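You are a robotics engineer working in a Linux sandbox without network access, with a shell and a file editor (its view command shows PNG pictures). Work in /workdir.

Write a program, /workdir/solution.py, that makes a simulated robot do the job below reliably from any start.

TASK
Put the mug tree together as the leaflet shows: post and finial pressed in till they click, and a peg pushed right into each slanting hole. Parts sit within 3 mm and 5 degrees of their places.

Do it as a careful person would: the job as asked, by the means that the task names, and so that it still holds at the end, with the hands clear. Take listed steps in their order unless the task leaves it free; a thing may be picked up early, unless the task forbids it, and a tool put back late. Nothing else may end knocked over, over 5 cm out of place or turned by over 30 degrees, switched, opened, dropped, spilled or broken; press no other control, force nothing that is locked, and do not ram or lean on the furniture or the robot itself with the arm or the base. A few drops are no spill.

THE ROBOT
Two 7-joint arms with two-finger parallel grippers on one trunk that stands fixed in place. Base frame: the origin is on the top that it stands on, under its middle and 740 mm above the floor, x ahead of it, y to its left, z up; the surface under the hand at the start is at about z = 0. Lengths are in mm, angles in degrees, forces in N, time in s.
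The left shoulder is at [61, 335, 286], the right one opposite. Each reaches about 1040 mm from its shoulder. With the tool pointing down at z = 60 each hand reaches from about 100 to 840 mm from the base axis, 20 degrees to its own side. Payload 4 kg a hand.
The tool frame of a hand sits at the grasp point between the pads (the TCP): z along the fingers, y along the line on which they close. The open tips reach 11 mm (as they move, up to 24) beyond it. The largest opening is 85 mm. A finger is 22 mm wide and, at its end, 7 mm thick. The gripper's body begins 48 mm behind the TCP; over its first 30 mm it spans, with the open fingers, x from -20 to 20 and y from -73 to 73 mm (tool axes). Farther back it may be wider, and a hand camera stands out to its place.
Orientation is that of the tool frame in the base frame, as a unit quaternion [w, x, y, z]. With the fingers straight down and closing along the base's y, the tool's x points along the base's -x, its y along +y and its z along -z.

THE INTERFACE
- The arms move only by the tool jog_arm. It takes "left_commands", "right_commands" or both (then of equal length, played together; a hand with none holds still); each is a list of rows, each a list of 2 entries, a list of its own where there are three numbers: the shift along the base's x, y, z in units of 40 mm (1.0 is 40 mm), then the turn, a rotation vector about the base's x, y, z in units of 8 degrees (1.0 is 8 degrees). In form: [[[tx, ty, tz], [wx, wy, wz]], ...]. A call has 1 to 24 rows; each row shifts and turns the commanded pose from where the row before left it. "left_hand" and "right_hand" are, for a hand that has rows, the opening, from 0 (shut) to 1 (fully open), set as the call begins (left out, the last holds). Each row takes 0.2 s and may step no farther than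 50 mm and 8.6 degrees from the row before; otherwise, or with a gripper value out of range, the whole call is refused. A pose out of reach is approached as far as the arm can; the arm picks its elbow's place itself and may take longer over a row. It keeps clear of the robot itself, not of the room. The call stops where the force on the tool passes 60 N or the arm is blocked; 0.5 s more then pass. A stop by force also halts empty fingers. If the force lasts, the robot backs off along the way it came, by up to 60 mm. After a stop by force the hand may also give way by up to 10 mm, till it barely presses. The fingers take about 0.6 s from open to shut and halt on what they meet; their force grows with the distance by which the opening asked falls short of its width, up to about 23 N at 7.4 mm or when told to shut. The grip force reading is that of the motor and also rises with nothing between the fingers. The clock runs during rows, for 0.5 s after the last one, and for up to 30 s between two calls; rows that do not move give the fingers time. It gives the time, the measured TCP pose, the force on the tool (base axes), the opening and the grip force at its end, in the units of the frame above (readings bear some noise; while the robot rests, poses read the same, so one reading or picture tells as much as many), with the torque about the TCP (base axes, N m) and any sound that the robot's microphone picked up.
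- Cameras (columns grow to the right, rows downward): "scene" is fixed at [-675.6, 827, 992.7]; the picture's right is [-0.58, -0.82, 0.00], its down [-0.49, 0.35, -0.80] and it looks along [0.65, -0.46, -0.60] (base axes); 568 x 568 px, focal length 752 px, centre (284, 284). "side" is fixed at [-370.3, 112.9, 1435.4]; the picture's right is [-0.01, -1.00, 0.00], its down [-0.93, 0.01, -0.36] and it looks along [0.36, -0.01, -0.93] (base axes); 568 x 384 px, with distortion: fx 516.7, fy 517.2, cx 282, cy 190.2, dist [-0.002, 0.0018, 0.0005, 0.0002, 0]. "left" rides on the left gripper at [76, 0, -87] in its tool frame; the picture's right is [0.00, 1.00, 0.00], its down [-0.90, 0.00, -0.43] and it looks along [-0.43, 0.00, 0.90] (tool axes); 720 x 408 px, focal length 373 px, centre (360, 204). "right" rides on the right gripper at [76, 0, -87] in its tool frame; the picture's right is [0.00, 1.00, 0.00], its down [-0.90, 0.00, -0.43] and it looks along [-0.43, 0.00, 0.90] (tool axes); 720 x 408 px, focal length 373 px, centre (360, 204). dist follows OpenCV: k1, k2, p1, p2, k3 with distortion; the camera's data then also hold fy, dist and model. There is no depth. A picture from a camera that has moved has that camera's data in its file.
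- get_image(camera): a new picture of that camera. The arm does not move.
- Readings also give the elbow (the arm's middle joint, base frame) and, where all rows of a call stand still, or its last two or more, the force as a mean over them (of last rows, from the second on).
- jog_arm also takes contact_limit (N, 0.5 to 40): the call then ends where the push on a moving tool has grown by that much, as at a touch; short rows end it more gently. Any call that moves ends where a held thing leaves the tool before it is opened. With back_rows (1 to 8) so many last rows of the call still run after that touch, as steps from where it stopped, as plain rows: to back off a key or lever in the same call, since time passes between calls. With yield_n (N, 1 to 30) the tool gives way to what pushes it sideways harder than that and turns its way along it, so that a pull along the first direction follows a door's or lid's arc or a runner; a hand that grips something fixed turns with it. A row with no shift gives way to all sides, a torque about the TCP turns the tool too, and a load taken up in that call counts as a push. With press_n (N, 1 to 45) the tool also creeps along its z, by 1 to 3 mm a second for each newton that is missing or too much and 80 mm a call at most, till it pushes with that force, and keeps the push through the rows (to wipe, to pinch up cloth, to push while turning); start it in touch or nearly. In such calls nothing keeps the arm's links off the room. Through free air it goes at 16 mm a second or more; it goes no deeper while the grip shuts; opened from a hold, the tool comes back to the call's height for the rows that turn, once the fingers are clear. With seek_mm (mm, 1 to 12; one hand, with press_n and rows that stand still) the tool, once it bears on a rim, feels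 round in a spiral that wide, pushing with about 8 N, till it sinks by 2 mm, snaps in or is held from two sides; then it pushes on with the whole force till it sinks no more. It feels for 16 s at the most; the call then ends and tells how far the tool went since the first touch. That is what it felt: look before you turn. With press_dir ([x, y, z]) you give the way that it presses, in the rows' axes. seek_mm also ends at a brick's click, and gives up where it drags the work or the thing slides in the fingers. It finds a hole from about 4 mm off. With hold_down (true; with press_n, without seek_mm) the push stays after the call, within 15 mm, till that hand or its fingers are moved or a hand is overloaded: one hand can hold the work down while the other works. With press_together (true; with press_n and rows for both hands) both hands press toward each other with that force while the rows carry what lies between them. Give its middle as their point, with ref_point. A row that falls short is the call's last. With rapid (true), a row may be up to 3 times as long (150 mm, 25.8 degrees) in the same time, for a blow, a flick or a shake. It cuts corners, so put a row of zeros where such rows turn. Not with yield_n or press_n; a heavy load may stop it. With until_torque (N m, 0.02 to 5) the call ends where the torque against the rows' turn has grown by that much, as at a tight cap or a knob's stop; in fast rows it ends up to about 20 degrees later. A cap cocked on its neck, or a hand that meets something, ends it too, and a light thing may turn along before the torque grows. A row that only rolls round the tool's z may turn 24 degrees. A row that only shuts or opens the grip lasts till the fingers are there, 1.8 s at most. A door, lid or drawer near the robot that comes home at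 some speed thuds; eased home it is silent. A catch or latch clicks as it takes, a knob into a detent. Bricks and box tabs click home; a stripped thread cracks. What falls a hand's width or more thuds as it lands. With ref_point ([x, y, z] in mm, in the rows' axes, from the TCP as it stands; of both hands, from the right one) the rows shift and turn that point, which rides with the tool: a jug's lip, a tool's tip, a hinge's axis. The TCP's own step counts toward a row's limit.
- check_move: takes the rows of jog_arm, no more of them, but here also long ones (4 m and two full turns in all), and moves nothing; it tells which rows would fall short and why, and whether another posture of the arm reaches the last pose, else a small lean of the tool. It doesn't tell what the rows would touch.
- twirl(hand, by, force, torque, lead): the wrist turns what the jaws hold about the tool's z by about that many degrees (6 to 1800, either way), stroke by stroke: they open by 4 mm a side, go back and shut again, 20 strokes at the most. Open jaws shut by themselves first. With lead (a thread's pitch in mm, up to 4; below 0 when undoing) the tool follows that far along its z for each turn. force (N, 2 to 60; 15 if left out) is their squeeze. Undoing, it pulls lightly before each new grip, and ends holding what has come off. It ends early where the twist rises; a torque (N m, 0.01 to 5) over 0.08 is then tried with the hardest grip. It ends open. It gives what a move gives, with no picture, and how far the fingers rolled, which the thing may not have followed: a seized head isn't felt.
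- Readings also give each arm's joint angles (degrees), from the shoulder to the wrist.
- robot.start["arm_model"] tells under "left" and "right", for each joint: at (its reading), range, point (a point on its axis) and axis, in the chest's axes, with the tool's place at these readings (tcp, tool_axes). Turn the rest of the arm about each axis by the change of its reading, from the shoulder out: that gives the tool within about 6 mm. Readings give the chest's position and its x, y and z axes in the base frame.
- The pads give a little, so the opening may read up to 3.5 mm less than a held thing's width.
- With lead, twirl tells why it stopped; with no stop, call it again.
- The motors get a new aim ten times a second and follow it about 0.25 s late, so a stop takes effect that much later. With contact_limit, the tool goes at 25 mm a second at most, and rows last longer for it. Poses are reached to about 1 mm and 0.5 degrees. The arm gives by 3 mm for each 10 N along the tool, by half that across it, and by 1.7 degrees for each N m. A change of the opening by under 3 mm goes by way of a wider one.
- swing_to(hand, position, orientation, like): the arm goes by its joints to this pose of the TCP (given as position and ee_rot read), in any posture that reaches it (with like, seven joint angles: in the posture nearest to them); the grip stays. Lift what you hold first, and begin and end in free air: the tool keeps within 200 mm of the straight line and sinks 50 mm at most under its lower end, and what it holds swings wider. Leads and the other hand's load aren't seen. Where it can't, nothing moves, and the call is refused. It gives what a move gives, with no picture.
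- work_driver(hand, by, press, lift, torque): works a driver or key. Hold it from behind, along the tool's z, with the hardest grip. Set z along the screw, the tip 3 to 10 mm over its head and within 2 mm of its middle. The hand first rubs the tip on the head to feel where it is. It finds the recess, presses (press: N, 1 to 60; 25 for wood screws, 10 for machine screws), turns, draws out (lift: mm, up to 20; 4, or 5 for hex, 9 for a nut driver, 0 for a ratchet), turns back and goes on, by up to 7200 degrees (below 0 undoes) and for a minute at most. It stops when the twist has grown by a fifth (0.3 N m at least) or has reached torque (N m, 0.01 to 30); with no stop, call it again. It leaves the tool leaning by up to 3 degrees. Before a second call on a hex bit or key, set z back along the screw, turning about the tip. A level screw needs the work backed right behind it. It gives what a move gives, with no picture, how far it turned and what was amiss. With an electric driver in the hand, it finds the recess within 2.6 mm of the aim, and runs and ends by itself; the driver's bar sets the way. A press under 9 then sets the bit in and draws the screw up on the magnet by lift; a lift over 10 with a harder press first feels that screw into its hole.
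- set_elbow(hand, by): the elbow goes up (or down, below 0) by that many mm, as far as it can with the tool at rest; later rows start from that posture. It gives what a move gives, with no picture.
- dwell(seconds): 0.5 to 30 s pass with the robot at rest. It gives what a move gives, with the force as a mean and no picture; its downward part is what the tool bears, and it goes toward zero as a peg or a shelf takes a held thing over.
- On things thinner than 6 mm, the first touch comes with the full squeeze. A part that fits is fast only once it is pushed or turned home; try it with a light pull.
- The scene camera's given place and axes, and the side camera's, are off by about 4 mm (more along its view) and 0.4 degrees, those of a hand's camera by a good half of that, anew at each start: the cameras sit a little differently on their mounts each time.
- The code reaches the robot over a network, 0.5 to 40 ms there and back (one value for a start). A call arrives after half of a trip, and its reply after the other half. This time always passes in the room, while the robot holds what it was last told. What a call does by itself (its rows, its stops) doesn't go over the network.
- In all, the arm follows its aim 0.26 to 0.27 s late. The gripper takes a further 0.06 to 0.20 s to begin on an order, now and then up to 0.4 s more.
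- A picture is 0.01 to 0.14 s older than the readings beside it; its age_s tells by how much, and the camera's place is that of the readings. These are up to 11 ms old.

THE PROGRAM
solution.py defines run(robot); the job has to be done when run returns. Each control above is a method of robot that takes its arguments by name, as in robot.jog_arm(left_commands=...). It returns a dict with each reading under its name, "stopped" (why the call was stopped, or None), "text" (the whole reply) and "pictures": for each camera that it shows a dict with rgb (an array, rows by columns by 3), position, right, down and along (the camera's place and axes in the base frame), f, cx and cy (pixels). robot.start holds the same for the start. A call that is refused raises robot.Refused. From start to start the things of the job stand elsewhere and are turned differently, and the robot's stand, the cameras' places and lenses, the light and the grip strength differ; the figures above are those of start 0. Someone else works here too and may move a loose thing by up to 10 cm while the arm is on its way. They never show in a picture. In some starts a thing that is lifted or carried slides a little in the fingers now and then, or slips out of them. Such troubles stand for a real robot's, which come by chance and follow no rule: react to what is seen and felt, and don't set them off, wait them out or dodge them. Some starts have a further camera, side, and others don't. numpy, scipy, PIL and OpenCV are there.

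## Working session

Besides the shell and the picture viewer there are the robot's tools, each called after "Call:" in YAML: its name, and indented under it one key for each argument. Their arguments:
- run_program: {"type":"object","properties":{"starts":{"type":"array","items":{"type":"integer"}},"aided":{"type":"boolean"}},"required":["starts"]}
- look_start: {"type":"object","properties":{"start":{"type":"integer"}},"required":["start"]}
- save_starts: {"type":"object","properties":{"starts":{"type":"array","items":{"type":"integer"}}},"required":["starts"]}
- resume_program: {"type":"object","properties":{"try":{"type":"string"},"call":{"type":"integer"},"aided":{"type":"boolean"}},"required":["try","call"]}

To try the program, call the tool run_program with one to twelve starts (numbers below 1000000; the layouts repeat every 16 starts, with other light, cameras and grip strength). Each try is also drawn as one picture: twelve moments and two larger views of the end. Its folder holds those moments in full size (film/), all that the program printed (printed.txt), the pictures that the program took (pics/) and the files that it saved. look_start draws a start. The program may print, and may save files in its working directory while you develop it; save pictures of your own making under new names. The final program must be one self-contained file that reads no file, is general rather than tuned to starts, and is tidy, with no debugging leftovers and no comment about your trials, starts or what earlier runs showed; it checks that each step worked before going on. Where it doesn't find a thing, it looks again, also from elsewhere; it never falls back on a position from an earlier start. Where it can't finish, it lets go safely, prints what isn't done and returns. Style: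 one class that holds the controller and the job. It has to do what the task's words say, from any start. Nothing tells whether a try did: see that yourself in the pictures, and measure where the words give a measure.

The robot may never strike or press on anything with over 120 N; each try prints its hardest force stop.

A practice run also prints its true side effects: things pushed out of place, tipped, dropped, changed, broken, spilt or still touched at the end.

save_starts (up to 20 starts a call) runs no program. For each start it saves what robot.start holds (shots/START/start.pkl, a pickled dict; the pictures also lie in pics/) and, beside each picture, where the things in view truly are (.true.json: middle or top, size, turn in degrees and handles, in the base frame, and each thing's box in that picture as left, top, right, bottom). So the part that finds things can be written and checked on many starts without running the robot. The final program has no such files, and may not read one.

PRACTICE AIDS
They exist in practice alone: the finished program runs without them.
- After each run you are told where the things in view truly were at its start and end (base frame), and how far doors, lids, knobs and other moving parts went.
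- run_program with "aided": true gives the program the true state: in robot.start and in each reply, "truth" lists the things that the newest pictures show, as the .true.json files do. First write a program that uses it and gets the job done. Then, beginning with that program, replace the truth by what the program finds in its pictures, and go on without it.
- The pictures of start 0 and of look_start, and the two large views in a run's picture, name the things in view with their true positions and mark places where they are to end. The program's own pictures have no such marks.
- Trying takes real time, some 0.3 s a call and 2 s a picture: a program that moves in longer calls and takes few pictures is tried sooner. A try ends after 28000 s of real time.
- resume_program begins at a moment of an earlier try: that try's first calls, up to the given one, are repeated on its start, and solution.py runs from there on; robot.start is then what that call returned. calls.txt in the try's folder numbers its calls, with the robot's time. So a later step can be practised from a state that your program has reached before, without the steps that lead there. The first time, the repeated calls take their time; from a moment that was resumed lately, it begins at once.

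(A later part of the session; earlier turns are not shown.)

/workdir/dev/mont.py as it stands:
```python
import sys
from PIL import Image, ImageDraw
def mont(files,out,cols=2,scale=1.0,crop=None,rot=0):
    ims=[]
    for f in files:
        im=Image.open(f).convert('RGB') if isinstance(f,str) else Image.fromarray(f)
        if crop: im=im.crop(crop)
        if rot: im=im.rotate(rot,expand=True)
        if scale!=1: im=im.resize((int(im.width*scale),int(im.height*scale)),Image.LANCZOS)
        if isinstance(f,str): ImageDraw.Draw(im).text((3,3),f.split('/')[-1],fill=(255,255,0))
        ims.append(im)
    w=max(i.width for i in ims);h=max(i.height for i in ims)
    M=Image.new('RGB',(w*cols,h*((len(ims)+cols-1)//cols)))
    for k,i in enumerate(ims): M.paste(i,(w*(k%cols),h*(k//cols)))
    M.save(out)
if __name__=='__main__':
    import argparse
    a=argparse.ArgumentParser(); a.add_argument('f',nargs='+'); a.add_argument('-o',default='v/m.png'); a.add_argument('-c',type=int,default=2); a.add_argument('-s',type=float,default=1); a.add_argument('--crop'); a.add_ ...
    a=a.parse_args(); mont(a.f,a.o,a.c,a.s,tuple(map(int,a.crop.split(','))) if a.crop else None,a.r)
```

Call:
run_program:
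  starts: [17,18,19,21,22,25,30,47]
  aided: true

```text
start 17: the program ran to its end; ended at 110 s after 49 calls; force stops 0; side effects: none; picture: runs/009_start17/film.png
truly, at the start (base frame, mm): mug tree foot middle [238.0, 18.0, 11.0], turned 88.0 degrees; maple peg middle [-2.0, 160.0, 45.0], turned -80.0 degrees; maple peg middle [7.0, 107.0, 45.0], turned -80.0 degrees; maple peg middle [52.0, 170.0, 45.0], turned -80.0 degrees; maple peg middle [61.0, 117.0, 45.0], turned -80.0 degrees; maple peg middle [106.0, 179.0, 45.0], turned -80.0 degrees; maple peg middle [115.0, 126.0, 45.0], turned -80.0 degrees; mug tree post middle [249.0, -107.0, 120.0], turned 127.0 degrees; maple finial middle [17.0, -127.0, 32.0], turned -86.0 degrees; leaflet middle [446.0, -40.0, 133.0], turned -84.0 degrees; leaflet middle [447.0, 570.0, 133.0], turned -90.0 degrees; yellow pen blank middle [255.0, 420.0, 40.0], turned -90.0 degrees; end bushing middle [207.0, 420.0, 27.0], turned -90.0 degrees; right peg board middle [183.0, 420.0, 20.0], turned -90.0 degrees; black spacer middle [159.0, 420.0, 25.0], turned -90.0 degrees; knurled mandrel nut middle [198.0, 345.0, 8.0], turned -90.0 degrees
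truly, at the end (base frame, mm): mug tree foot middle [238.0, 18.0, 11.0], turned 88.0 degrees; maple peg middle [-2.0, 160.0, 45.0], turned -80.0 degrees; maple peg middle [7.0, 107.0, 45.0], turned -80.0 degrees; maple peg middle [52.0, 170.0, 45.0], turned -80.0 degrees; maple peg middle [61.0, 117.0, 45.0], turned -80.0 degrees; maple peg middle [106.0, 179.0, 45.0], turned -80.0 degrees; maple peg middle [115.0, 126.0, 45.0], turned -80.0 degrees; mug tree post middle [249.0, -107.0, 120.0], turned 127.0 degrees; maple finial middle [17.0, -127.0, 32.0], turned -86.0 degrees

start 18: the program ran to its end; ended at 104 s after 50 calls; force stops 0; side effects: none; picture: runs/009_start18/film.png
truly, at the start (base frame, mm): mug tree foot middle [172.0, 40.0, 11.0], turned -71.0 degrees; maple peg middle [158.0, 284.0, 45.0], turned -98.0 degrees; maple peg middle [150.0, 230.0, 45.0], turned -98.0 degrees; maple peg middle [212.0, 276.0, 45.0], turned -98.0 degrees; maple peg middle [205.0, 223.0, 45.0], turned -98.0 degrees; maple peg middle [267.0, 268.0, 45.0], turned -98.0 degrees; maple peg middle [259.0, 215.0, 45.0], turned -98.0 degrees; mug tree post middle [269.0, -228.0, 120.0], turned -71.0 degrees; maple finial middle [33.0, -187.0, 32.0], turned -64.0 degrees; leaflet middle [447.0, 570.0, 133.0], turned -90.0 degrees; leaflet middle [491.0, 38.0, 133.0], turned -79.0 degrees; yellow pen blank middle [255.0, 420.0, 40.0], turned -90.0 degrees; end bushing middle [207.0, 420.0, 27.0], turned -90.0 degrees; right peg board middle [183.0, 420.0, 20.0], turned -90.0 degrees; black spacer middle [159.0, 420.0, 25.0], turned -90.0 degrees; knurled mandrel nut middle [198.0, 345.0, 8.0], turned -90.0 degrees
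truly, at the end (base frame, mm): mug tree foot middle [172.0, 40.0, 11.0], turned -71.0 degrees; maple peg middle [158.0, 284.0, 45.0], turned -98.0 degrees; maple peg middle [150.0, 230.0, 45.0], turned -98.0 degrees; maple peg middle [212.0, 276.0, 45.0], turned -98.0 degrees; maple peg middle [205.0, 223.0, 45.0], turned -98.0 degrees; maple peg middle [267.0, 268.0, 45.0], turned -98.0 degrees; maple peg middle [259.0, 215.0, 45.0], turned -98.0 degrees; mug tree post middle [269.0, -228.0, 120.0], turned -71.0 degrees; maple finial middle [33.0, -187.0, 32.0], turned -64.0 degrees

start 19: the program ran to its end; ended at 98 s after 48 calls; force stops 0; side effects: none; picture: runs/009_start19/film.png
truly, at the start (base frame, mm): mug tree foot middle [202.0, 56.0, 11.0], turned 14.0 degrees; maple peg middle [179.0, 243.0, 45.0], turned -84.0 degrees; maple peg middle [184.0, 189.0, 45.0], turned -84.0 degrees; maple peg middle [234.0, 249.0, 45.0], turned -84.0 degrees; maple peg middle [239.0, 195.0, 45.0], turned -84.0 degrees; maple peg middle [288.0, 254.0, 45.0], turned -84.0 degrees; maple peg middle [294.0, 201.0, 45.0], turned -84.0 degrees; mug tree post middle [350.0, 47.0, 20.0], turned 175.0 degrees; maple finial middle [123.0, -179.0, 32.0], turned -68.0 degrees; leaflet middle [447.0, 570.0, 133.0], turned -90.0 degrees; leaflet middle [471.0, 118.0, 133.0], turned -96.0 degrees; yellow pen blank middle [255.0, 420.0, 40.0], turned -90.0 degrees; end bushing middle [207.0, 420.0, 27.0], turned -90.0 degrees; dowel board middle [236.0, 222.0, 9.0], turned -84.0 degrees; post board middle [165.0, -163.0, 9.0], turned -68.0 degrees; right peg board middle [183.0, 420.0, 20.0], turned -90.0 degrees
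truly, at the end (base frame, mm): mug tree foot middle [202.0, 56.0, 11.0], turned 14.0 degrees; maple peg middle [179.0, 243.0, 45.0], turned -84.0 degrees; maple peg middle [184.0, 189.0, 45.0], turned -84.0 degrees; maple peg middle [234.0, 249.0, 45.0], turned -84.0 degrees; maple peg middle [239.0, 195.0, 45.0], turned -84.0 degrees; maple peg middle [288.0, 254.0, 45.0], turned -84.0 degrees; maple peg middle [294.0, 201.0, 45.0], turned -84.0 degrees; mug tree post middle [350.0, 47.0, 20.0], turned 175.0 degrees; maple finial middle [123.0, -179.0, 32.0], turned -68.0 degrees

start 21: the program ran to its end; ended at 111 s after 50 calls; force stops 0; side effects: none; picture: runs/009_start21/film.png
truly, at the start (base frame, mm): mug tree foot middle [245.0, 37.0, 11.0], turned 96.0 degrees; maple peg middle [-3.0, 163.0, 45.0], turned -81.0 degrees; maple peg middle [5.0, 109.0, 45.0], turned -81.0 degrees; maple peg middle [51.0, 171.0, 45.0], turned -81.0 degrees; maple peg middle [59.0, 118.0, 45.0], turned -81.0 degrees; maple peg middle [106.0, 179.0, 45.0], turned -81.0 degrees; maple peg middle [114.0, 126.0, 45.0], turned -81.0 degrees; mug tree post middle [159.0, 18.0, 20.0], turned 0.0 degrees; maple finial middle [194.0, -157.0, 32.0], turned -80.0 degrees; leaflet middle [457.0, 58.0, 133.0], turned -93.0 degrees; leaflet middle [447.0, 570.0, 133.0], turned -90.0 degrees; post board middle [238.0, -149.0, 9.0], turned -80.0 degrees; yellow pen blank middle [255.0, 420.0, 40.0], turned -90.0 degrees; end bushing middle [207.0, 420.0, 27.0], turned -90.0 degrees; knurled mandrel nut middle [198.0, 345.0, 8.0], turned -90.0 degrees; right peg board middle [183.0, 420.0, 20.0], turned -90.0 degrees
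truly, at the end (base frame, mm): mug tree foot middle [245.0, 37.0, 11.0], turned 96.0 degrees; maple peg middle [-3.0, 163.0, 45.0], turned -81.0 degrees; maple peg middle [5.0, 109.0, 45.0], turned -81.0 degrees; maple peg middle [51.0, 171.0, 45.0], turned -81.0 degrees; maple peg middle [59.0, 118.0, 45.0], turned -81.0 degrees; maple peg middle [106.0, 179.0, 45.0], turned -81.0 degrees; maple peg middle [114.0, 126.0, 45.0], turned -81.0 degrees; mug tree post middle [159.0, 18.0, 20.0], turned 0.0 degrees; maple finial middle [194.0, -157.0, 32.0], turned -80.0 degrees

start 22: the program ran to its end; ended at 105 s after 50 calls; force stops 0; side effects: none; picture: runs/009_start22/film.png
truly, at the start (base frame, mm): mug tree foot middle [162.0, 46.0, 11.0], turned -166.0 degrees; maple peg middle [158.0, 252.0, 45.0], turned -90.0 degrees; maple peg middle [158.0, 198.0, 45.0], turned -90.0 degrees; maple peg middle [213.0, 252.0, 45.0], turned -90.0 degrees; maple peg middle [213.0, 198.0, 45.0], turned -90.0 degrees; maple peg middle [268.0, 252.0, 45.0], turned -90.0 degrees; maple peg middle [268.0, 198.0, 45.0], turned -90.0 degrees; mug tree post middle [133.0, -224.0, 120.0], turned -23.0 degrees; maple finial middle [0.0, -238.0, 24.0], turned 141.0 degrees; leaflet middle [465.0, 43.0, 133.0], turned -86.0 degrees; leaflet middle [447.0, 570.0, 133.0], turned -90.0 degrees; yellow pen blank middle [255.0, 420.0, 40.0], turned -90.0 degrees; end bushing middle [207.0, 420.0, 27.0], turned -90.0 degrees; knurled mandrel nut middle [198.0, 345.0, 8.0], turned -90.0 degrees; right peg board middle [183.0, 420.0, 20.0], turned -90.0 degrees; black spacer middle [159.0, 420.0, 25.0], turned -90.0 degrees
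truly, at the end (base frame, mm): mug tree foot middle [162.0, 46.0, 11.0], turned -166.0 degrees; maple peg middle [158.0, 252.0, 45.0], turned -90.0 degrees; maple peg middle [158.0, 198.0, 45.0], turned -90.0 degrees; maple peg middle [213.0, 252.0, 45.0], turned -90.0 degrees; maple peg middle [213.0, 198.0, 45.0], turned -90.0 degrees; maple peg middle [268.0, 252.0, 45.0], turned -90.0 degrees; maple peg middle [268.0, 198.0, 45.0], turned -90.0 degrees; mug tree post middle [133.0, -224.0, 120.0], turned -23.0 degrees; maple finial middle [0.0, -238.0, 24.0], turned 141.0 degrees

start 25: the program ran to its end; ended at 104 s after 49 calls; force stops 0; side effects: none; picture: runs/009_start25/film.png
truly, at the start (base frame, mm): mug tree foot middle [128.0, 35.0, 11.0], turned -91.0 degrees; maple peg middle [12.0, 218.0, 45.0], turned -86.0 degrees; maple peg middle [14.0, 164.0, 45.0], turned -92.0 degrees; maple peg middle [67.0, 220.0, 45.0], turned -83.0 degrees; maple peg middle [69.0, 166.0, 45.0], turned -94.0 degrees; maple peg middle [122.0, 222.0, 45.0], turned -102.0 degrees; maple peg middle [124.0, 168.0, 45.0], turned -89.0 degrees; mug tree post middle [274.0, 66.0, 21.0], turned 2.0 degrees; maple finial middle [-1.0, -151.0, 24.0], turned 111.0 degrees; leaflet middle [447.0, 570.0, 133.0], turned -90.0 degrees; leaflet middle [391.0, 107.0, 133.0], turned -90.0 degrees; purple pen blank middle [255.0, 720.0, 44.0], turned -90.0 degrees; yellow pen blank middle [255.0, 420.0, 40.0], turned -90.0 degrees; end bushing middle [207.0, 420.0, 27.0], turned -90.0 degrees; left peg board middle [183.0, 720.0, 20.0], turned -90.0 degrees; right peg board middle [183.0, 420.0, 20.0], turned -90.0 degrees
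truly, at the end (base frame, mm): mug tree foot middle [128.0, 35.0, 11.0], turned -91.0 degrees; maple peg middle [12.0, 218.0, 45.0], turned -86.0 degrees; maple peg middle [14.0, 164.0, 45.0], turned -92.0 degrees; maple peg middle [67.0, 220.0, 45.0], turned -83.0 degrees; maple peg middle [69.0, 166.0, 45.0], turned -94.0 degrees; maple peg middle [122.0, 222.0, 45.0], turned -102.0 degrees; maple peg middle [124.0, 168.0, 45.0], turned -89.0 degrees; mug tree post middle [274.0, 66.0, 21.0], turned 2.0 degrees; maple finial middle [-1.0, -151.0, 24.0], turned 111.0 degrees

start 30: the program ran to its end; ended at 109 s after 51 calls; force stops 0; side effects: none; picture: runs/009_start30/film.png
truly, at the start (base frame, mm): mug tree foot middle [158.0, 12.0, 11.0], turned 73.0 degrees; maple peg middle [136.0, 263.0, 45.0], turned -94.0 degrees; maple peg middle [132.0, 209.0, 45.0], turned -94.0 degrees; maple peg middle [191.0, 259.0, 45.0], turned -94.0 degrees; maple peg middle [187.0, 205.0, 45.0], turned -94.0 degrees; maple peg middle [245.0, 255.0, 45.0], turned -94.0 degrees; maple peg middle [241.0, 201.0, 45.0], turned -94.0 degrees; mug tree post middle [183.0, -170.0, 122.0], turned -93.0 degrees; maple finial middle [103.0, -166.0, 32.0], turned -93.0 degrees; leaflet middle [442.0, 64.0, 133.0], turned -94.0 degrees; leaflet middle [397.0, 570.0, 133.0], turned -90.0 degrees; post board middle [148.0, -168.0, 9.0], turned -93.0 degrees; dowel board middle [189.0, 232.0, 9.0], turned -94.0 degrees; yellow pen blank middle [205.0, 420.0, 40.0], turned -90.0 degrees; end bushing middle [157.0, 420.0, 27.0], turned -90.0 degrees
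truly, at the end (base frame, mm): mug tree foot middle [158.0, 12.0, 11.0], turned 73.0 degrees; maple peg middle [136.0, 263.0, 45.0], turned -94.0 degrees; maple peg middle [132.0, 209.0, 45.0], turned -94.0 degrees; maple peg middle [191.0, 259.0, 45.0], turned -94.0 degrees; maple peg middle [187.0, 205.0, 45.0], turned -94.0 degrees; maple peg middle [245.0, 255.0, 45.0], turned -94.0 degrees; maple peg middle [241.0, 201.0, 45.0], turned -94.0 degrees; mug tree post middle [183.0, -170.0, 122.0], turned -93.0 degrees; maple finial middle [103.0, -166.0, 32.0], turned -93.0 degrees

start 47: the program ran to its end; ended at 102 s after 49 calls; force stops 0; side effects: none; picture: runs/009_start47/film.png
truly, at the start (base frame, mm): mug tree foot middle [205.0, -441.0, 11.0], turned -22.0 degrees; maple peg middle [148.0, -241.0, 45.0], turned -78.0 degrees; maple peg middle [159.0, -293.0, 45.0], turned -78.0 degrees; maple peg middle [201.0, -229.0, 45.0], turned -78.0 degrees; maple peg middle [213.0, -282.0, 45.0], turned -78.0 degrees; maple peg middle [255.0, -218.0, 45.0], turned -78.0 degrees; maple peg middle [267.0, -270.0, 45.0], turned -78.0 degrees; mug tree post middle [214.0, -722.0, 120.0], turned 105.0 degrees; maple finial middle [114.0, -778.0, 24.0], turned -180.0 degrees; leaflet middle [449.0, -496.0, 133.0], turned -80.0 degrees; leaflet middle [447.0, 70.0, 133.0], turned -90.0 degrees; yellow pen blank middle [255.0, -80.0, 40.0], turned -90.0 degrees; post board middle [128.0, -630.0, 9.0], turned -90.0 degrees
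truly, at the end (base frame, mm): mug tree foot middle [205.0, -441.0, 11.0], turned -22.0 degrees; maple peg middle [148.0, -241.0, 45.0], turned -78.0 degrees; maple peg middle [159.0, -293.0, 45.0], turned -78.0 degrees; maple peg middle [201.0, -229.0, 45.0], turned -78.0 degrees; maple peg middle [213.0, -282.0, 45.0], turned -78.0 degrees; maple peg middle [255.0, -218.0, 45.0], turned -78.0 degrees; maple peg middle [267.0, -270.0, 45.0], turned -78.0 degrees; mug tree post middle [214.0, -722.0, 120.0], turned 105.0 degrees; maple finial middle [114.0, -778.0, 24.0], turned -180.0 degrees; leaflet middle [449.0, -496.0, 133.0], turned -80.0 degrees
```

```bash
cd /workdir; ls -d runs/009*; grep -hE "None|stopp|leant" runs/009*/log.txt | cut -c1-200 | tail; R=runs/009_start21; python3 dev/mont.py -c 4 -s 0.55 $(ls $R/pics/*{left,right}.png | sort| tail -n +3)
```

```text
runs/009_start17
runs/009_start18
runs/009_start19
runs/009_start21
runs/009_start22
runs/009_start25
runs/009_start30
runs/009_start47
```

View /workdir/v/m.png

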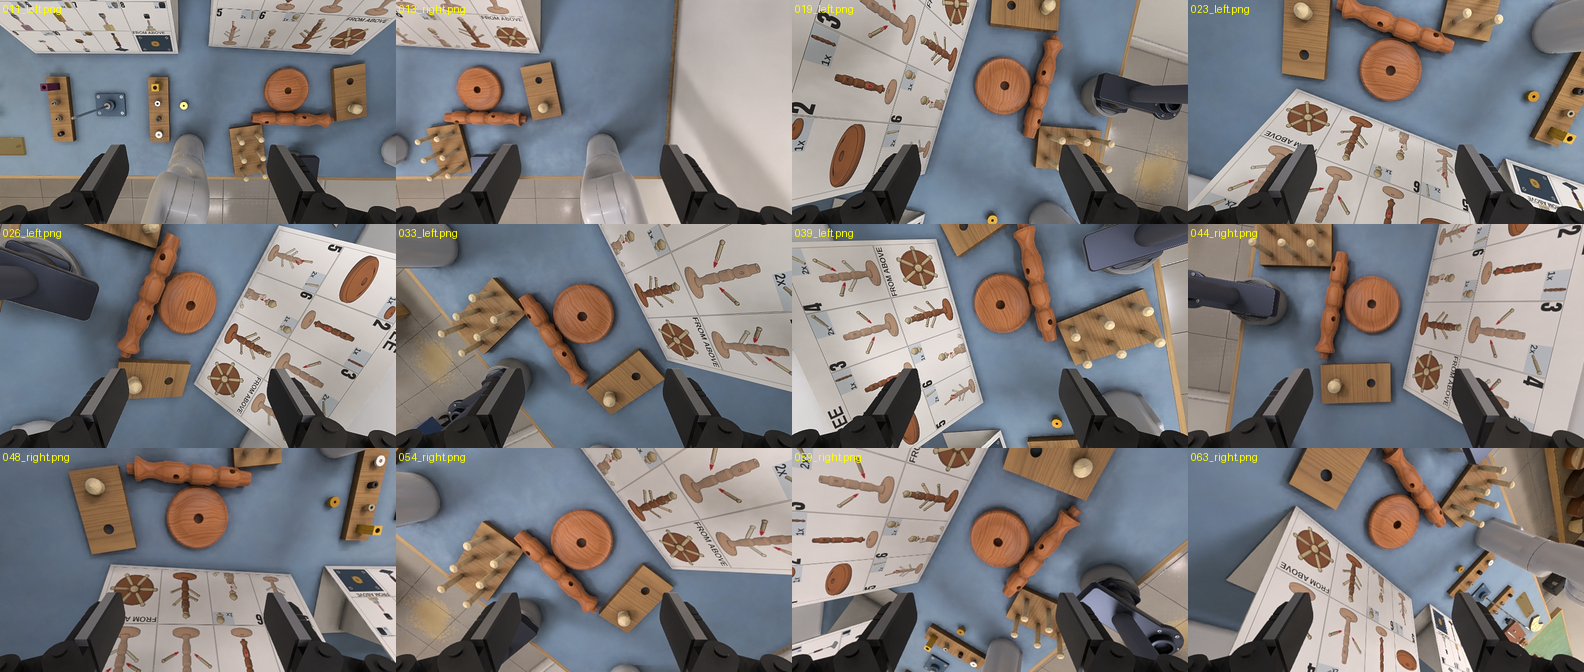

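```bash
cd /workdir && ls -la . dev runs && cat mk.sh && wc -l dev/*.py && cat dev/core.py
```

```text
.:
total 3420
drwxr-xr-x  9 agent agent    4096 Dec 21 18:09 .
drwxr-xr-x 22 root  root     4096 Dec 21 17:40 ..
drwxr-xr-x  2 agent agent    4096 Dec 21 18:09 __pycache__
drwxr-xr-x  2 agent agent    4096 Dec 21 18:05 dev
-rw-r--r--  1 agent agent     299 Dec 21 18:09 fake_run.py
-rw-r--r--  1 agent agent   10194 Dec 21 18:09 log.txt
-rwxr-xr-x  1 agent agent      98 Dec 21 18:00 mk.sh
drwxr-xr-x  2 agent agent    4096 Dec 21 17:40 pics
drwxr-xr-x 18 agent agent    4096 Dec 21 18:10 runs
drwxr-xr-x 18 agent agent    4096 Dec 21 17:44 shots
-rw-r--r--  1 agent agent 3395448 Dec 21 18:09 shots.pkl
-rw-r--r--  1 agent agent   23051 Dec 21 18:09 solution.py
drwxr-xr-x  3 agent agent    4096 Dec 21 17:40 start0
-rw-r--r--  1 agent agent    1123 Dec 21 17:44 t1.py
-rw-r--r--  1 agent agent     650 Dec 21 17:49 t2.py
-rw-r--r--  1 agent agent     906 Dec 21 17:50 t3.py
-rw-r--r--  1 agent agent    1038 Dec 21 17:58 t4.py
-rw-r--r--  1 agent agent     448 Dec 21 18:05 t5.py
-rw-r--r--  1 agent agent     799 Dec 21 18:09 t6.py
drwxr-xr-x  2 agent agent    4096 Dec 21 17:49 v

dev:
total 64
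drwxr-xr-x 2 agent agent  4096 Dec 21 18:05 .
drwxr-xr-x 9 agent agent  4096 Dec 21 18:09 ..
-rw-r--r-- 1 agent agent  5172 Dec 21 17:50 base.py
-rw-r--r-- 1 agent agent 19046 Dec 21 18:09 core.py
-rw-r--r-- 1 agent agent  1917 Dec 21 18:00 dbg.py
-rw-r--r-- 1 agent agent  1135 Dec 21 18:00 e1.py
-rw-r--r-- 1 agent agent  2088 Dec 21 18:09 e2.py
-rw-r--r-- 1 agent agent  1022 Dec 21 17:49 io_.py
-rw-r--r-- 1 agent agent  1109 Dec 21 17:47 mont.py
-rw-r--r-- 1 agent agent  2042 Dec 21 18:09 off.py
-rw-r--r-- 1 agent agent  3839 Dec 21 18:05 see.py

runs:
total 72
drwxr-xr-x 18 agent agent 4096 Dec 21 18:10 .
drwxr-xr-x  9 agent agent 4096 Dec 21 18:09 ..
drwxr-xr-x  4 agent agent 4096 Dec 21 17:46 002_start0
drwxr-xr-x  4 agent agent 4096 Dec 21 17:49 003_start9
drwxr-xr-x  4 agent agent 4096 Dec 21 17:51 004_start0
drwxr-xr-x  4 agent agent 4096 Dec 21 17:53 005_start0
drwxr-xr-x  4 agent agent 4096 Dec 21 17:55 006_start0
drwxr-xr-x  4 agent agent 4096 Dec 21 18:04 007_start0
drwxr-xr-x  4 agent agent 4096 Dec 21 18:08 008_start16
drwxr-xr-x  4 agent agent 4096 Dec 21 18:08 008_start31
drwxr-xr-x  4 agent agent 4096 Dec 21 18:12 009_start17
drwxr-xr-x  4 agent agent 4096 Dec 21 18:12 009_start18
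drwxr-xr-x  4 agent agent 4096 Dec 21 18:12 009_start19
drwxr-xr-x  4 agent agent 4096 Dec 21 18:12 009_start21
drwxr-xr-x  4 agent agent 4096 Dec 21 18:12 009_start22
drwxr-xr-x  4 agent agent 4096 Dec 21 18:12 009_start25
drwxr-xr-x  4 agent agent 4096 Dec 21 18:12 009_start30
drwxr-xr-x  4 agent agent 4096 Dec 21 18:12 009_start47
#!/bin/bash
cat dev/core.py dev/dbg.py dev/$1.py > solution.py; python3 -m py_compile solution.py
   81 dev/base.py
  368 dev/core.py
   28 dev/dbg.py
   19 dev/e1.py
   33 dev/e2.py
   19 dev/io_.py
   19 dev/mont.py
   39 dev/off.py
   63 dev/see.py
  669 total
import itertools

import cv2
import numpy as np
from scipy.optimize import least_squares
from scipy.sparse.csgraph import shortest_path
from scipy.spatial.distance import cdist
from scipy.spatial.transform import Rotation

HANDS = ('left', 'right')
X, Y, Z = np.eye(3)
CAMERA_AT = np.array([76.0, 0.0, -87.0])
CAMERA_AXES = Rotation.from_matrix([[0, -0.9028, -0.43], [1, 0, 0], [0, -0.43, 0.9028]]).as_matrix()


def unit(v):
    v = np.asarray(v, float)
    return v / np.maximum(np.linalg.norm(v, axis=-1, keepdims=True), 1e-12)


def turn(axis, degrees):
    return Rotation.from_rotvec(unit(axis) * np.radians(degrees)).as_matrix()


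def bearing(azimuth, elevation=0.0):
    a, e = np.radians(azimuth), np.radians(elevation)
    return np.array([np.cos(a) * np.cos(e), np.sin(a) * np.cos(e), np.sin(e)])


def pose(at, z=Z, x=None):
    """A 4 x 4 pose at a point, with its z as given and its x as near to x as can be."""
    z = unit(z)
    x = np.asarray(x if x is not None else X if abs(z[0]) < 0.9 else Y, float)
    x = unit(x - z * (x @ z))
    return rigid(np.column_stack([x, np.cross(z, x), z]), at)


def rigid(rotation=np.eye(3), at=(0, 0, 0)):
    out = np.eye(4)
    out[:3, :3], out[:3, 3] = rotation, at
    return out


def shifted(frame, by):
    return rigid(at=by) @ frame


def carry(frames, points):
    """Points (or balls: x, y, z, radius) of a frame, in the frame that it is given in."""
    points = np.asarray(points, float)
    moved = points[..., :3] @ np.swapaxes(frames[..., :3, :3], -1, -2)
    moved = moved + (frames[..., None, :3, 3] if frames.ndim > 2 else frames[:3, 3])
    if points.shape[-1] == 3:
        return moved
    return np.concatenate([moved, np.broadcast_to(points[..., 3:], moved.shape[:-1] + (1,))], -1)


def gap(a, b):
    """The shift (mm) and the rotation vector (degrees) that lead from pose a to pose b."""
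    return b[:3, 3] - a[:3, 3], Rotation.from_matrix(b[:3, :3] @ a[:3, :3].T).as_rotvec(degrees=True)


def rod(a, b, radius):
    count = int(np.linalg.norm(np.subtract(b, a)) / (0.8 * radius)) + 2
    return np.column_stack([np.linspace(a, b, count), np.full(count, radius)])


def block(frame, low, high):
    """A box as the planes (outward normal, offset) that bound it."""
    normals = np.vstack([frame[:3, :3].T, -frame[:3, :3].T])
    return np.column_stack([normals, normals @ frame[:3, 3] + np.concatenate([high, np.negative(low)])])


def tip_reach(opening):
    return 24.0 - 13.0 * (opening / 85.0) ** 2


def hand_balls(opening):
    """Balls that cover the gripper, its cameras and the wrist, in the tool's frame."""
    half, tip = opening / 2, tip_reach(opening)
    finger = [(x, half + y, tip - back, r) for x in (-7, 0, 7)
              for y, back, r in ((3.5, 4, 4), (3.8, 12, 4.5), (4.5, 21, 5), (6, 31, 6.5))]
    finger += [(0, half + 9, tip - 48, 16), (0, half / 2 + 31, tip / 2 - 56, 18),
               (0, 46 + half / 4, -80, 19), (0, 20, -70, 22), (-42, 10, -98, 25), (58, 22, -152, 27)]
    finger = np.array(finger, float)
    body = [(81, 0, -98, 24), (50, 0, -112, 14)] + [(0, 0, z, 43) for z in range(-120, -260, -33)]
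    return np.vstack([finger, finger * (1, -1, 1, 1), body])


class Failed(Exception):
    """A step that could not be done."""


class MugTree:
    def __init__(self, robot):
        self.robot, self.now = robot, robot.start
        self.random = np.random.default_rng(1)
        self.arms = {hand: self.read_arm(hand) for hand in HANDS}
        self.mount = {hand: np.eye(4) for hand in HANDS}
        self.load = {hand: np.zeros((0, 4)) for hand in HANDS}
        self.balls = {'mast': np.vstack([rod((0, 0, 110), (-260, 0, 1000), 28), [(0, 0, 20, 56), (0, 0, 60, 48)]])}
        self.solids = {'table': np.array([[0, 0, 1.0, 0]]), 'plate': block(np.eye(4), (-115, -27, 88), (77, 27, 111))}
        self.heard = ''

    # ---------------------------------------------------------------- kinematics

    def read_arm(self, hand):
        """The arm's model, restated for all joints at zero."""
        model = self.now['arm_model'][hand]
        chest = rigid(np.transpose(self.now['chest axes']), self.now['chest position'])
        tool = rigid(Rotation.from_matrix(np.transpose(model['tool_axes'])).as_matrix(), model['tcp'])
        arm = dict(points=carry(chest, model['point']), axes=unit(model['axis']) @ chest[:3, :3].T, tool=chest @ tool)
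        tool, points, axes = self.forward(arm, -np.array([model['at']]))
        return dict(points=points[0], axes=axes[0], tool=tool[0], limits=np.array(model['range']))

    @staticmethod
    def forward(arm, joints):
        """Tool poses, joint points and joint axes for rows of joint angles."""
        link, points, axes = np.tile(np.eye(4), (len(joints), 1, 1)), [], []
        for point, axis, angle in zip(arm['points'], arm['axes'], np.radians(joints).T):
            points.append(link[:, :3, :3] @ point + link[:, :3, 3])
            axes.append(link[:, :3, :3] @ axis)
            link[:, :3, :3] = link[:, :3, :3] @ Rotation.from_rotvec(angle[:, None] * axis).as_matrix()
            link[:, :3, 3] = points[-1] - link[:, :3, :3] @ point
        return link @ arm['tool'], np.stack(points, 1), np.stack(axes, 1)

    def converge(self, hand, joints, goals, steps=5):
        """The nearest joint angles that reach the goals, and which of them do."""
        joints = np.array(joints, float)
        for _ in range(steps):
            tool, points, axes = self.forward(self.arms[hand], joints)
            twist = Rotation.from_matrix(goals[..., :3, :3] @ tool[:, :3, :3].transpose(0, 2, 1)).as_rotvec()
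            error = np.hstack([(goals[..., :3, 3] - tool[:, :3, 3]) / 300, twist])
            jac = np.concatenate([np.cross(axes, tool[:, None, :3, 3] - points) / 300, axes], 2)
            gain = np.linalg.solve(jac.transpose(0, 2, 1) @ jac + 1e-3 * np.eye(6), error[..., None])
            joints += np.degrees(jac @ gain)[..., 0]
        return joints, np.linalg.norm(error, axis=1) < 0.004

    def slack(self, hand, joints):
        """Degrees to spare before the arm would begin to swing its elbow or fall short."""
        limits = self.arms[hand]['limits']
        low, high = limits[:, 0] + (14, 12, 14, 16, 14, 10, 14), limits[:, 1] - (14, 12, 14, 3, 14, 10, 14)
        return np.minimum(joints - low, high - joints).min(-1)

    def postures(self, hand, goals):
        """Joint angles for tool poses, over the elbow's swivel and the shoulder's and wrist's two ways."""
        arm = self.arms[hand]
        heights = arm['points'][:, 2]
        upper, fore, length = heights[3] - heights[1], heights[5] - heights[3], arm['tool'][2, 3] - heights[5]
        signs = np.sign(arm['axes'].sum(1))
        span = goals[:, :3, 3] - length * goals[:, :3, 2] - np.append(arm['points'][0, :2], heights[1])
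        reach = np.linalg.norm(span, axis=1)
        swivels = np.radians([-75, -50, -25, 0, 25, 50, 75])
        index = np.flatnonzero((reach > 245) & (reach < upper + fore - 4))
        if not len(index):
            return index, np.zeros((0, 7))
        index, swivel = np.repeat(index, len(swivels)), np.tile(swivels, len(index))[:, None]
        along, reach = unit(span[index]), reach[index, None]
        side = unit(np.cross(along, Z))
        lift = np.arccos((upper ** 2 + reach ** 2 - fore ** 2) / (2 * upper * reach))
        first = np.cos(lift) * along + np.sin(lift) * (np.cos(swivel) * np.cross(side, along) + np.sin(swivel) * side)
        second = unit(span[index] - upper * first)
        hinge = signs[3] * unit(np.cross(first, second))
        shoulder, elbow = (np.stack([np.cross(hinge, link), hinge, link], 2) for link in (first, second))
        wrist = elbow.transpose(0, 2, 1) @ goals[index, :3, :3] @ arm['tool'][:3, :3].T

        def euler(m, way):
            return np.column_stack([np.arctan2(way * m[:, 1, 2], way * m[:, 0, 2]),
                                    way * np.arccos(np.clip(m[:, 2, 2], -1, 1)),
                                    np.arctan2(way * m[:, 2, 1], -way * m[:, 2, 0])])

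        bend = signs[3] * np.arccos((first * second).sum(1))
        joints = np.degrees(np.vstack([np.column_stack([euler(shoulder, a), bend, euler(wrist, b)])
                                       for a in (1, -1) for b in (1, -1)])) * signs
        keep = self.slack(hand, joints) > -3
        index, joints = np.tile(index, 4)[keep], joints[keep]
        if len(index):
            joints, keep = self.converge(hand, joints, goals[index], 4)
            keep &= self.slack(hand, joints) > 0
            index, joints = index[keep], joints[keep]
        return index, joints

    # ---------------------------------------------------------------- clearance

    def tool(self, hand):
        w, x, y, z = self.now[hand + '_ee_rot']
        return rigid(Rotation.from_quat([x, y, z, w]).as_matrix(), self.now[hand + '_position'])

    def joints(self, hand):
        return np.array(self.now[hand + '_joint angles'], float)

    def opening(self, hand):
        return self.now[hand + '_opening']

    def link_balls(self, hand, joints):
        """Tool poses, and balls that cover the arm from above its shoulder to its wrist."""
        tool, points, _ = self.forward(self.arms[hand], joints)
        radii = [56, 52, 50, 50, 50, 52, 56, 66, 52, 46, 46, 46, 48, 58]
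        centres = np.concatenate([np.linspace(points[:, 1], points[:, 3], 9, axis=1)[:, 1:],
                                  np.linspace(points[:, 3], points[:, 5], 7, axis=1)[:, 1:]], 1)
        return tool, np.concatenate([centres, np.tile(radii, (len(joints), 1))[..., None]], 2)

    def stand_balls(self, hand):
        x, y, top = self.arms[hand]['points'][0, :2].tolist() + [self.arms[hand]['points'][1, 2]]
        return np.vstack([rod((x, y, 0), (x, y, 170), 50), [(x - 20, y, 40, 48), (x, y, 220, 58), (x, y, top, 70)]])

    def arm_balls(self, hand, joints=None, opening=None):
        tool, links = self.link_balls(hand, np.array([self.joints(hand) if joints is None else joints]))
        own = np.vstack([hand_balls(self.opening(hand) if opening is None else opening), self.load[hand]])
        return np.vstack([links[0], carry(tool[0], own)])

    @staticmethod
    def other(hand):
        return HANDS[hand == 'left']

    def room(self, balls, fixed, skip=()):
        """The least distance of each row of balls from the fixed balls and the known things."""
        fixed = np.vstack([fixed] + [b for name, b in self.balls.items() if name not in skip])
        flat = balls.reshape(-1, 4)
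        near = np.concatenate([(cdist(part[:, :3], fixed[:, :3]) - fixed[:, 3]).min(1)
                               for part in np.array_split(flat, len(flat) // 4000 + 1)])
        for name, planes in self.solids.items():
            if name not in skip:
                near = np.minimum(near, (flat[:, :3] @ planes[:, :3].T - planes[:, 3]).max(1))
        return (near - flat[:, 3]).reshape(balls.shape[:-1]).min(-1)

    def hand_room(self, hand, tools, own, skip=(), partner=None):
        """Room round balls that ride on the tool; partner stands for the other arm, if not as it is now."""
        partner = self.arm_balls(self.other(hand)) if partner is None else partner
        return self.room(carry(tools, own), np.vstack([partner] + [self.stand_balls(h) for h in HANDS]), skip)

    def link_room(self, hand, joints, own, partner=None):
        """Room round the arm's links, and between the upper arm and what rides on the tool."""
        other = self.other(hand)
        partner = self.arm_balls(other) if partner is None else partner
        tool, links = self.link_balls(hand, joints)
        rider = carry(tool, own[own[:, 3] > 8])
        apart = np.linalg.norm(rider[:, :, None, :3] - links[:, None, :6, :3], axis=3)
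        apart = (apart - rider[:, :, None, 3] - links[:, None, :6, 3]).min((1, 2))
        return np.minimum(apart, self.room(links, np.vstack([partner, self.stand_balls(other)])))

    def best_postures(self, hand, tracks, own, partner=None, near=None):
        """For tracks (rows of tool poses that follow each other by jogs): the best first posture and its cost."""
        costs, best = np.full(len(tracks), np.inf), np.zeros((len(tracks), 7))
        index, first = self.postures(hand, tracks[:, 0])
        joints, cost = first, np.zeros(len(index))
        for k in range(tracks.shape[1]):
            if not len(index):
                return best, costs
            joints, reached = self.converge(hand, joints, tracks[index, k], 5 if k else 1)
            slack, room = self.slack(hand, joints), self.link_room(hand, joints, own, partner)
            cost = np.maximum(cost, 4 / (np.maximum(slack, 0) + 3) + 15 / np.clip(room, 1, 80))
            keep = reached & (slack > 0) & (room > 12)
            index, first, joints, cost = index[keep], first[keep], joints[keep], cost[keep]
        if len(index):
            elbow = self.forward(self.arms[hand], first)[1][:, 3, 2]
            cost += (710 - elbow) / 500 + np.abs(first - (self.joints(hand) if near is None else near)).sum(1) / 1000
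            order = np.argsort(-cost)
            costs[index[order]], best[index[order]] = cost[order], first[order]
        return best, costs

    # ---------------------------------------------------------------- motion

    def call(self, control, **arguments):
        self.now = getattr(self.robot, control)(**arguments)
        self.heard += ''.join(line for line in self.now['text'].splitlines() if line.startswith('heard'))
        return self.now

    def route(self, hand, goal):
        """Postures that lead to the goal by straight lines in joint space, well clear of everything."""
        own = np.vstack([hand_balls(self.opening(hand)), self.load[hand]])

        def measure(joints):
            tools, links = self.link_balls(hand, joints)
            balls = np.concatenate([carry(tools, own), links[:, 3:]], 1)
            room = np.minimum(self.hand_room(hand, tools, own), self.link_room(hand, joints, own))
            return room, (balls[..., 2] - balls[..., 3]).min(1)

        def free(joints):
            room, height = measure(joints)
            away = cdist(joints, ends, 'chebyshev')
            need = np.minimum(margin, (end_room - 2 + 0.4 * away).min(1))
            return (room > need) & (height > np.minimum(270, (end_height - 15 + away).min(1)))

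        ends = np.array([self.joints(hand), goal])
        end_room, end_height = measure(ends)
        for count, spread, margin in ((0, 0, 25), (120, 20, 25), (250, 35, 18), (500, 55, 12)):
            nodes = ends[0] + self.random.uniform(-0.1, 1.1, (count, 1)).clip(0, 1) * (ends[1] - ends[0])
            nodes = nodes + self.random.normal(0, spread, (count, 7)) * self.random.uniform(0.3, 1, (count, 1))
            nodes = np.vstack([ends, nodes[self.slack(hand, nodes) > -2]])
            nodes = nodes[free(nodes) | (np.arange(len(nodes)) < 2)]
            weights = nodes * (1, 1.5, 1, 1.5, 0.7, 1, 0.4)
            graph, clear = cdist(weights, weights) ** 1.2 + 120, set()
            for _ in range(250):
                length, before = shortest_path(graph, directed=False, indices=1, return_predecessors=True)
                if np.isinf(length[0]):
                    break
                path = [0]
                while path[-1] != 1:
                    path.append(before[path[-1]])
                for a, b in zip(path, path[1:]):
                    if (a, b) not in clear:
                        steps = int(np.abs(nodes[a] - nodes[b]).max() / 2) + 3
                        if not free(np.linspace(nodes[a], nodes[b], steps)).all():
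                            graph[a, b] = graph[b, a] = np.inf
                            break
                        clear.add((a, b))
                else:
                    return nodes[path]
        raise Failed(f'no clear way for the {hand} arm')

    def swing(self, hand, goal):
        path = self.route(hand, goal)
        for a, b in zip(path, path[1:]):
            for joints in np.linspace(a, b, int(np.abs(b - a).max() / 100) + 2)[1:]:
                tool = self.forward(self.arms[hand], joints[None])[0][0]
                x, y, z, w = Rotation.from_matrix(tool[:3, :3]).as_quat().tolist()
                try:
                    self.call('swing_to', hand=hand, position=tool[:3, 3].tolist(), orientation=[w, x, y, z],
                              like=joints.tolist())
                except self.robot.Refused as refusal:
                    raise Failed(f'the {hand} arm would not swing: {refusal}')
                if self.now['stopped']:
                    raise Failed(self.now['stopped'])

    def rows(self, hand, shift, spin=(0, 0, 0), step=30.0, **options):
        """Shift (mm) and turn (degrees) the commanded pose in even rows; tells why it stopped, if it did."""
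        count = int(max(np.linalg.norm(shift) / step, np.linalg.norm(spin) / min(8, step / 3))) + 1
        row = [(np.asarray(shift) / count / 40).tolist(), (np.asarray(spin) / count / 8).tolist()]
        for done in range(0, count, 24):
            if self.call('jog_arm', **{hand + '_commands': [row] * min(24, count - done)}, **options)['stopped']:
                break
        return self.now['stopped']

    def jog(self, hand, goal, within=3.0, step=30.0, **options):
        """Go straight to a pose, and correct until the measured pose is that near to it."""
        for _ in range(4):
            if self.rows(hand, *gap(self.tool(hand), goal), step, **options):
                return False
            shift, spin = gap(self.tool(hand), goal)
            if np.linalg.norm(shift) < within and np.linalg.norm(spin) < max(0.35, within / 2):
                break
        return np.linalg.norm(shift) < within + 2

    def grip(self, hand, opening):
        self.rows(hand, (0, 0, 0), **{hand + '_hand': min(1.0, opening / 85)})
        return self.opening(hand)

    def reach_any(self, hand, tools, penalties=0.0, margin=25.0):
        """Swing to the best of some tool poses in free air; gives its number, or None."""
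        tools, own = np.array(tools), np.vstack([hand_balls(self.opening(hand)), self.load[hand]])
        clear = np.flatnonzero(self.hand_room(hand, tools, own) > margin)
        joints, costs = self.best_postures(hand, tools[clear, None], own)
        costs = costs + (penalties + np.zeros(len(tools)))[clear]
        for k in np.argsort(costs)[:3]:
            if np.isfinite(costs[k]):
                try:
                    self.swing(hand, joints[k])
                    return clear[k]
                except Failed as failure:
                    print('swing failed', failure)
        return None

    def viewpoint(self, hand, target, towards, distance, up):
        """The tool pose whose camera sees the target in the upper middle of its picture."""
        camera = pose(target + distance * unit(towards), -unit(towards), np.cross(-np.asarray(up, float), -unit(towards)))
        camera = camera @ rigid(turn(X, -8))
        return camera @ np.linalg.inv(rigid(CAMERA_AXES, CAMERA_AT))
```

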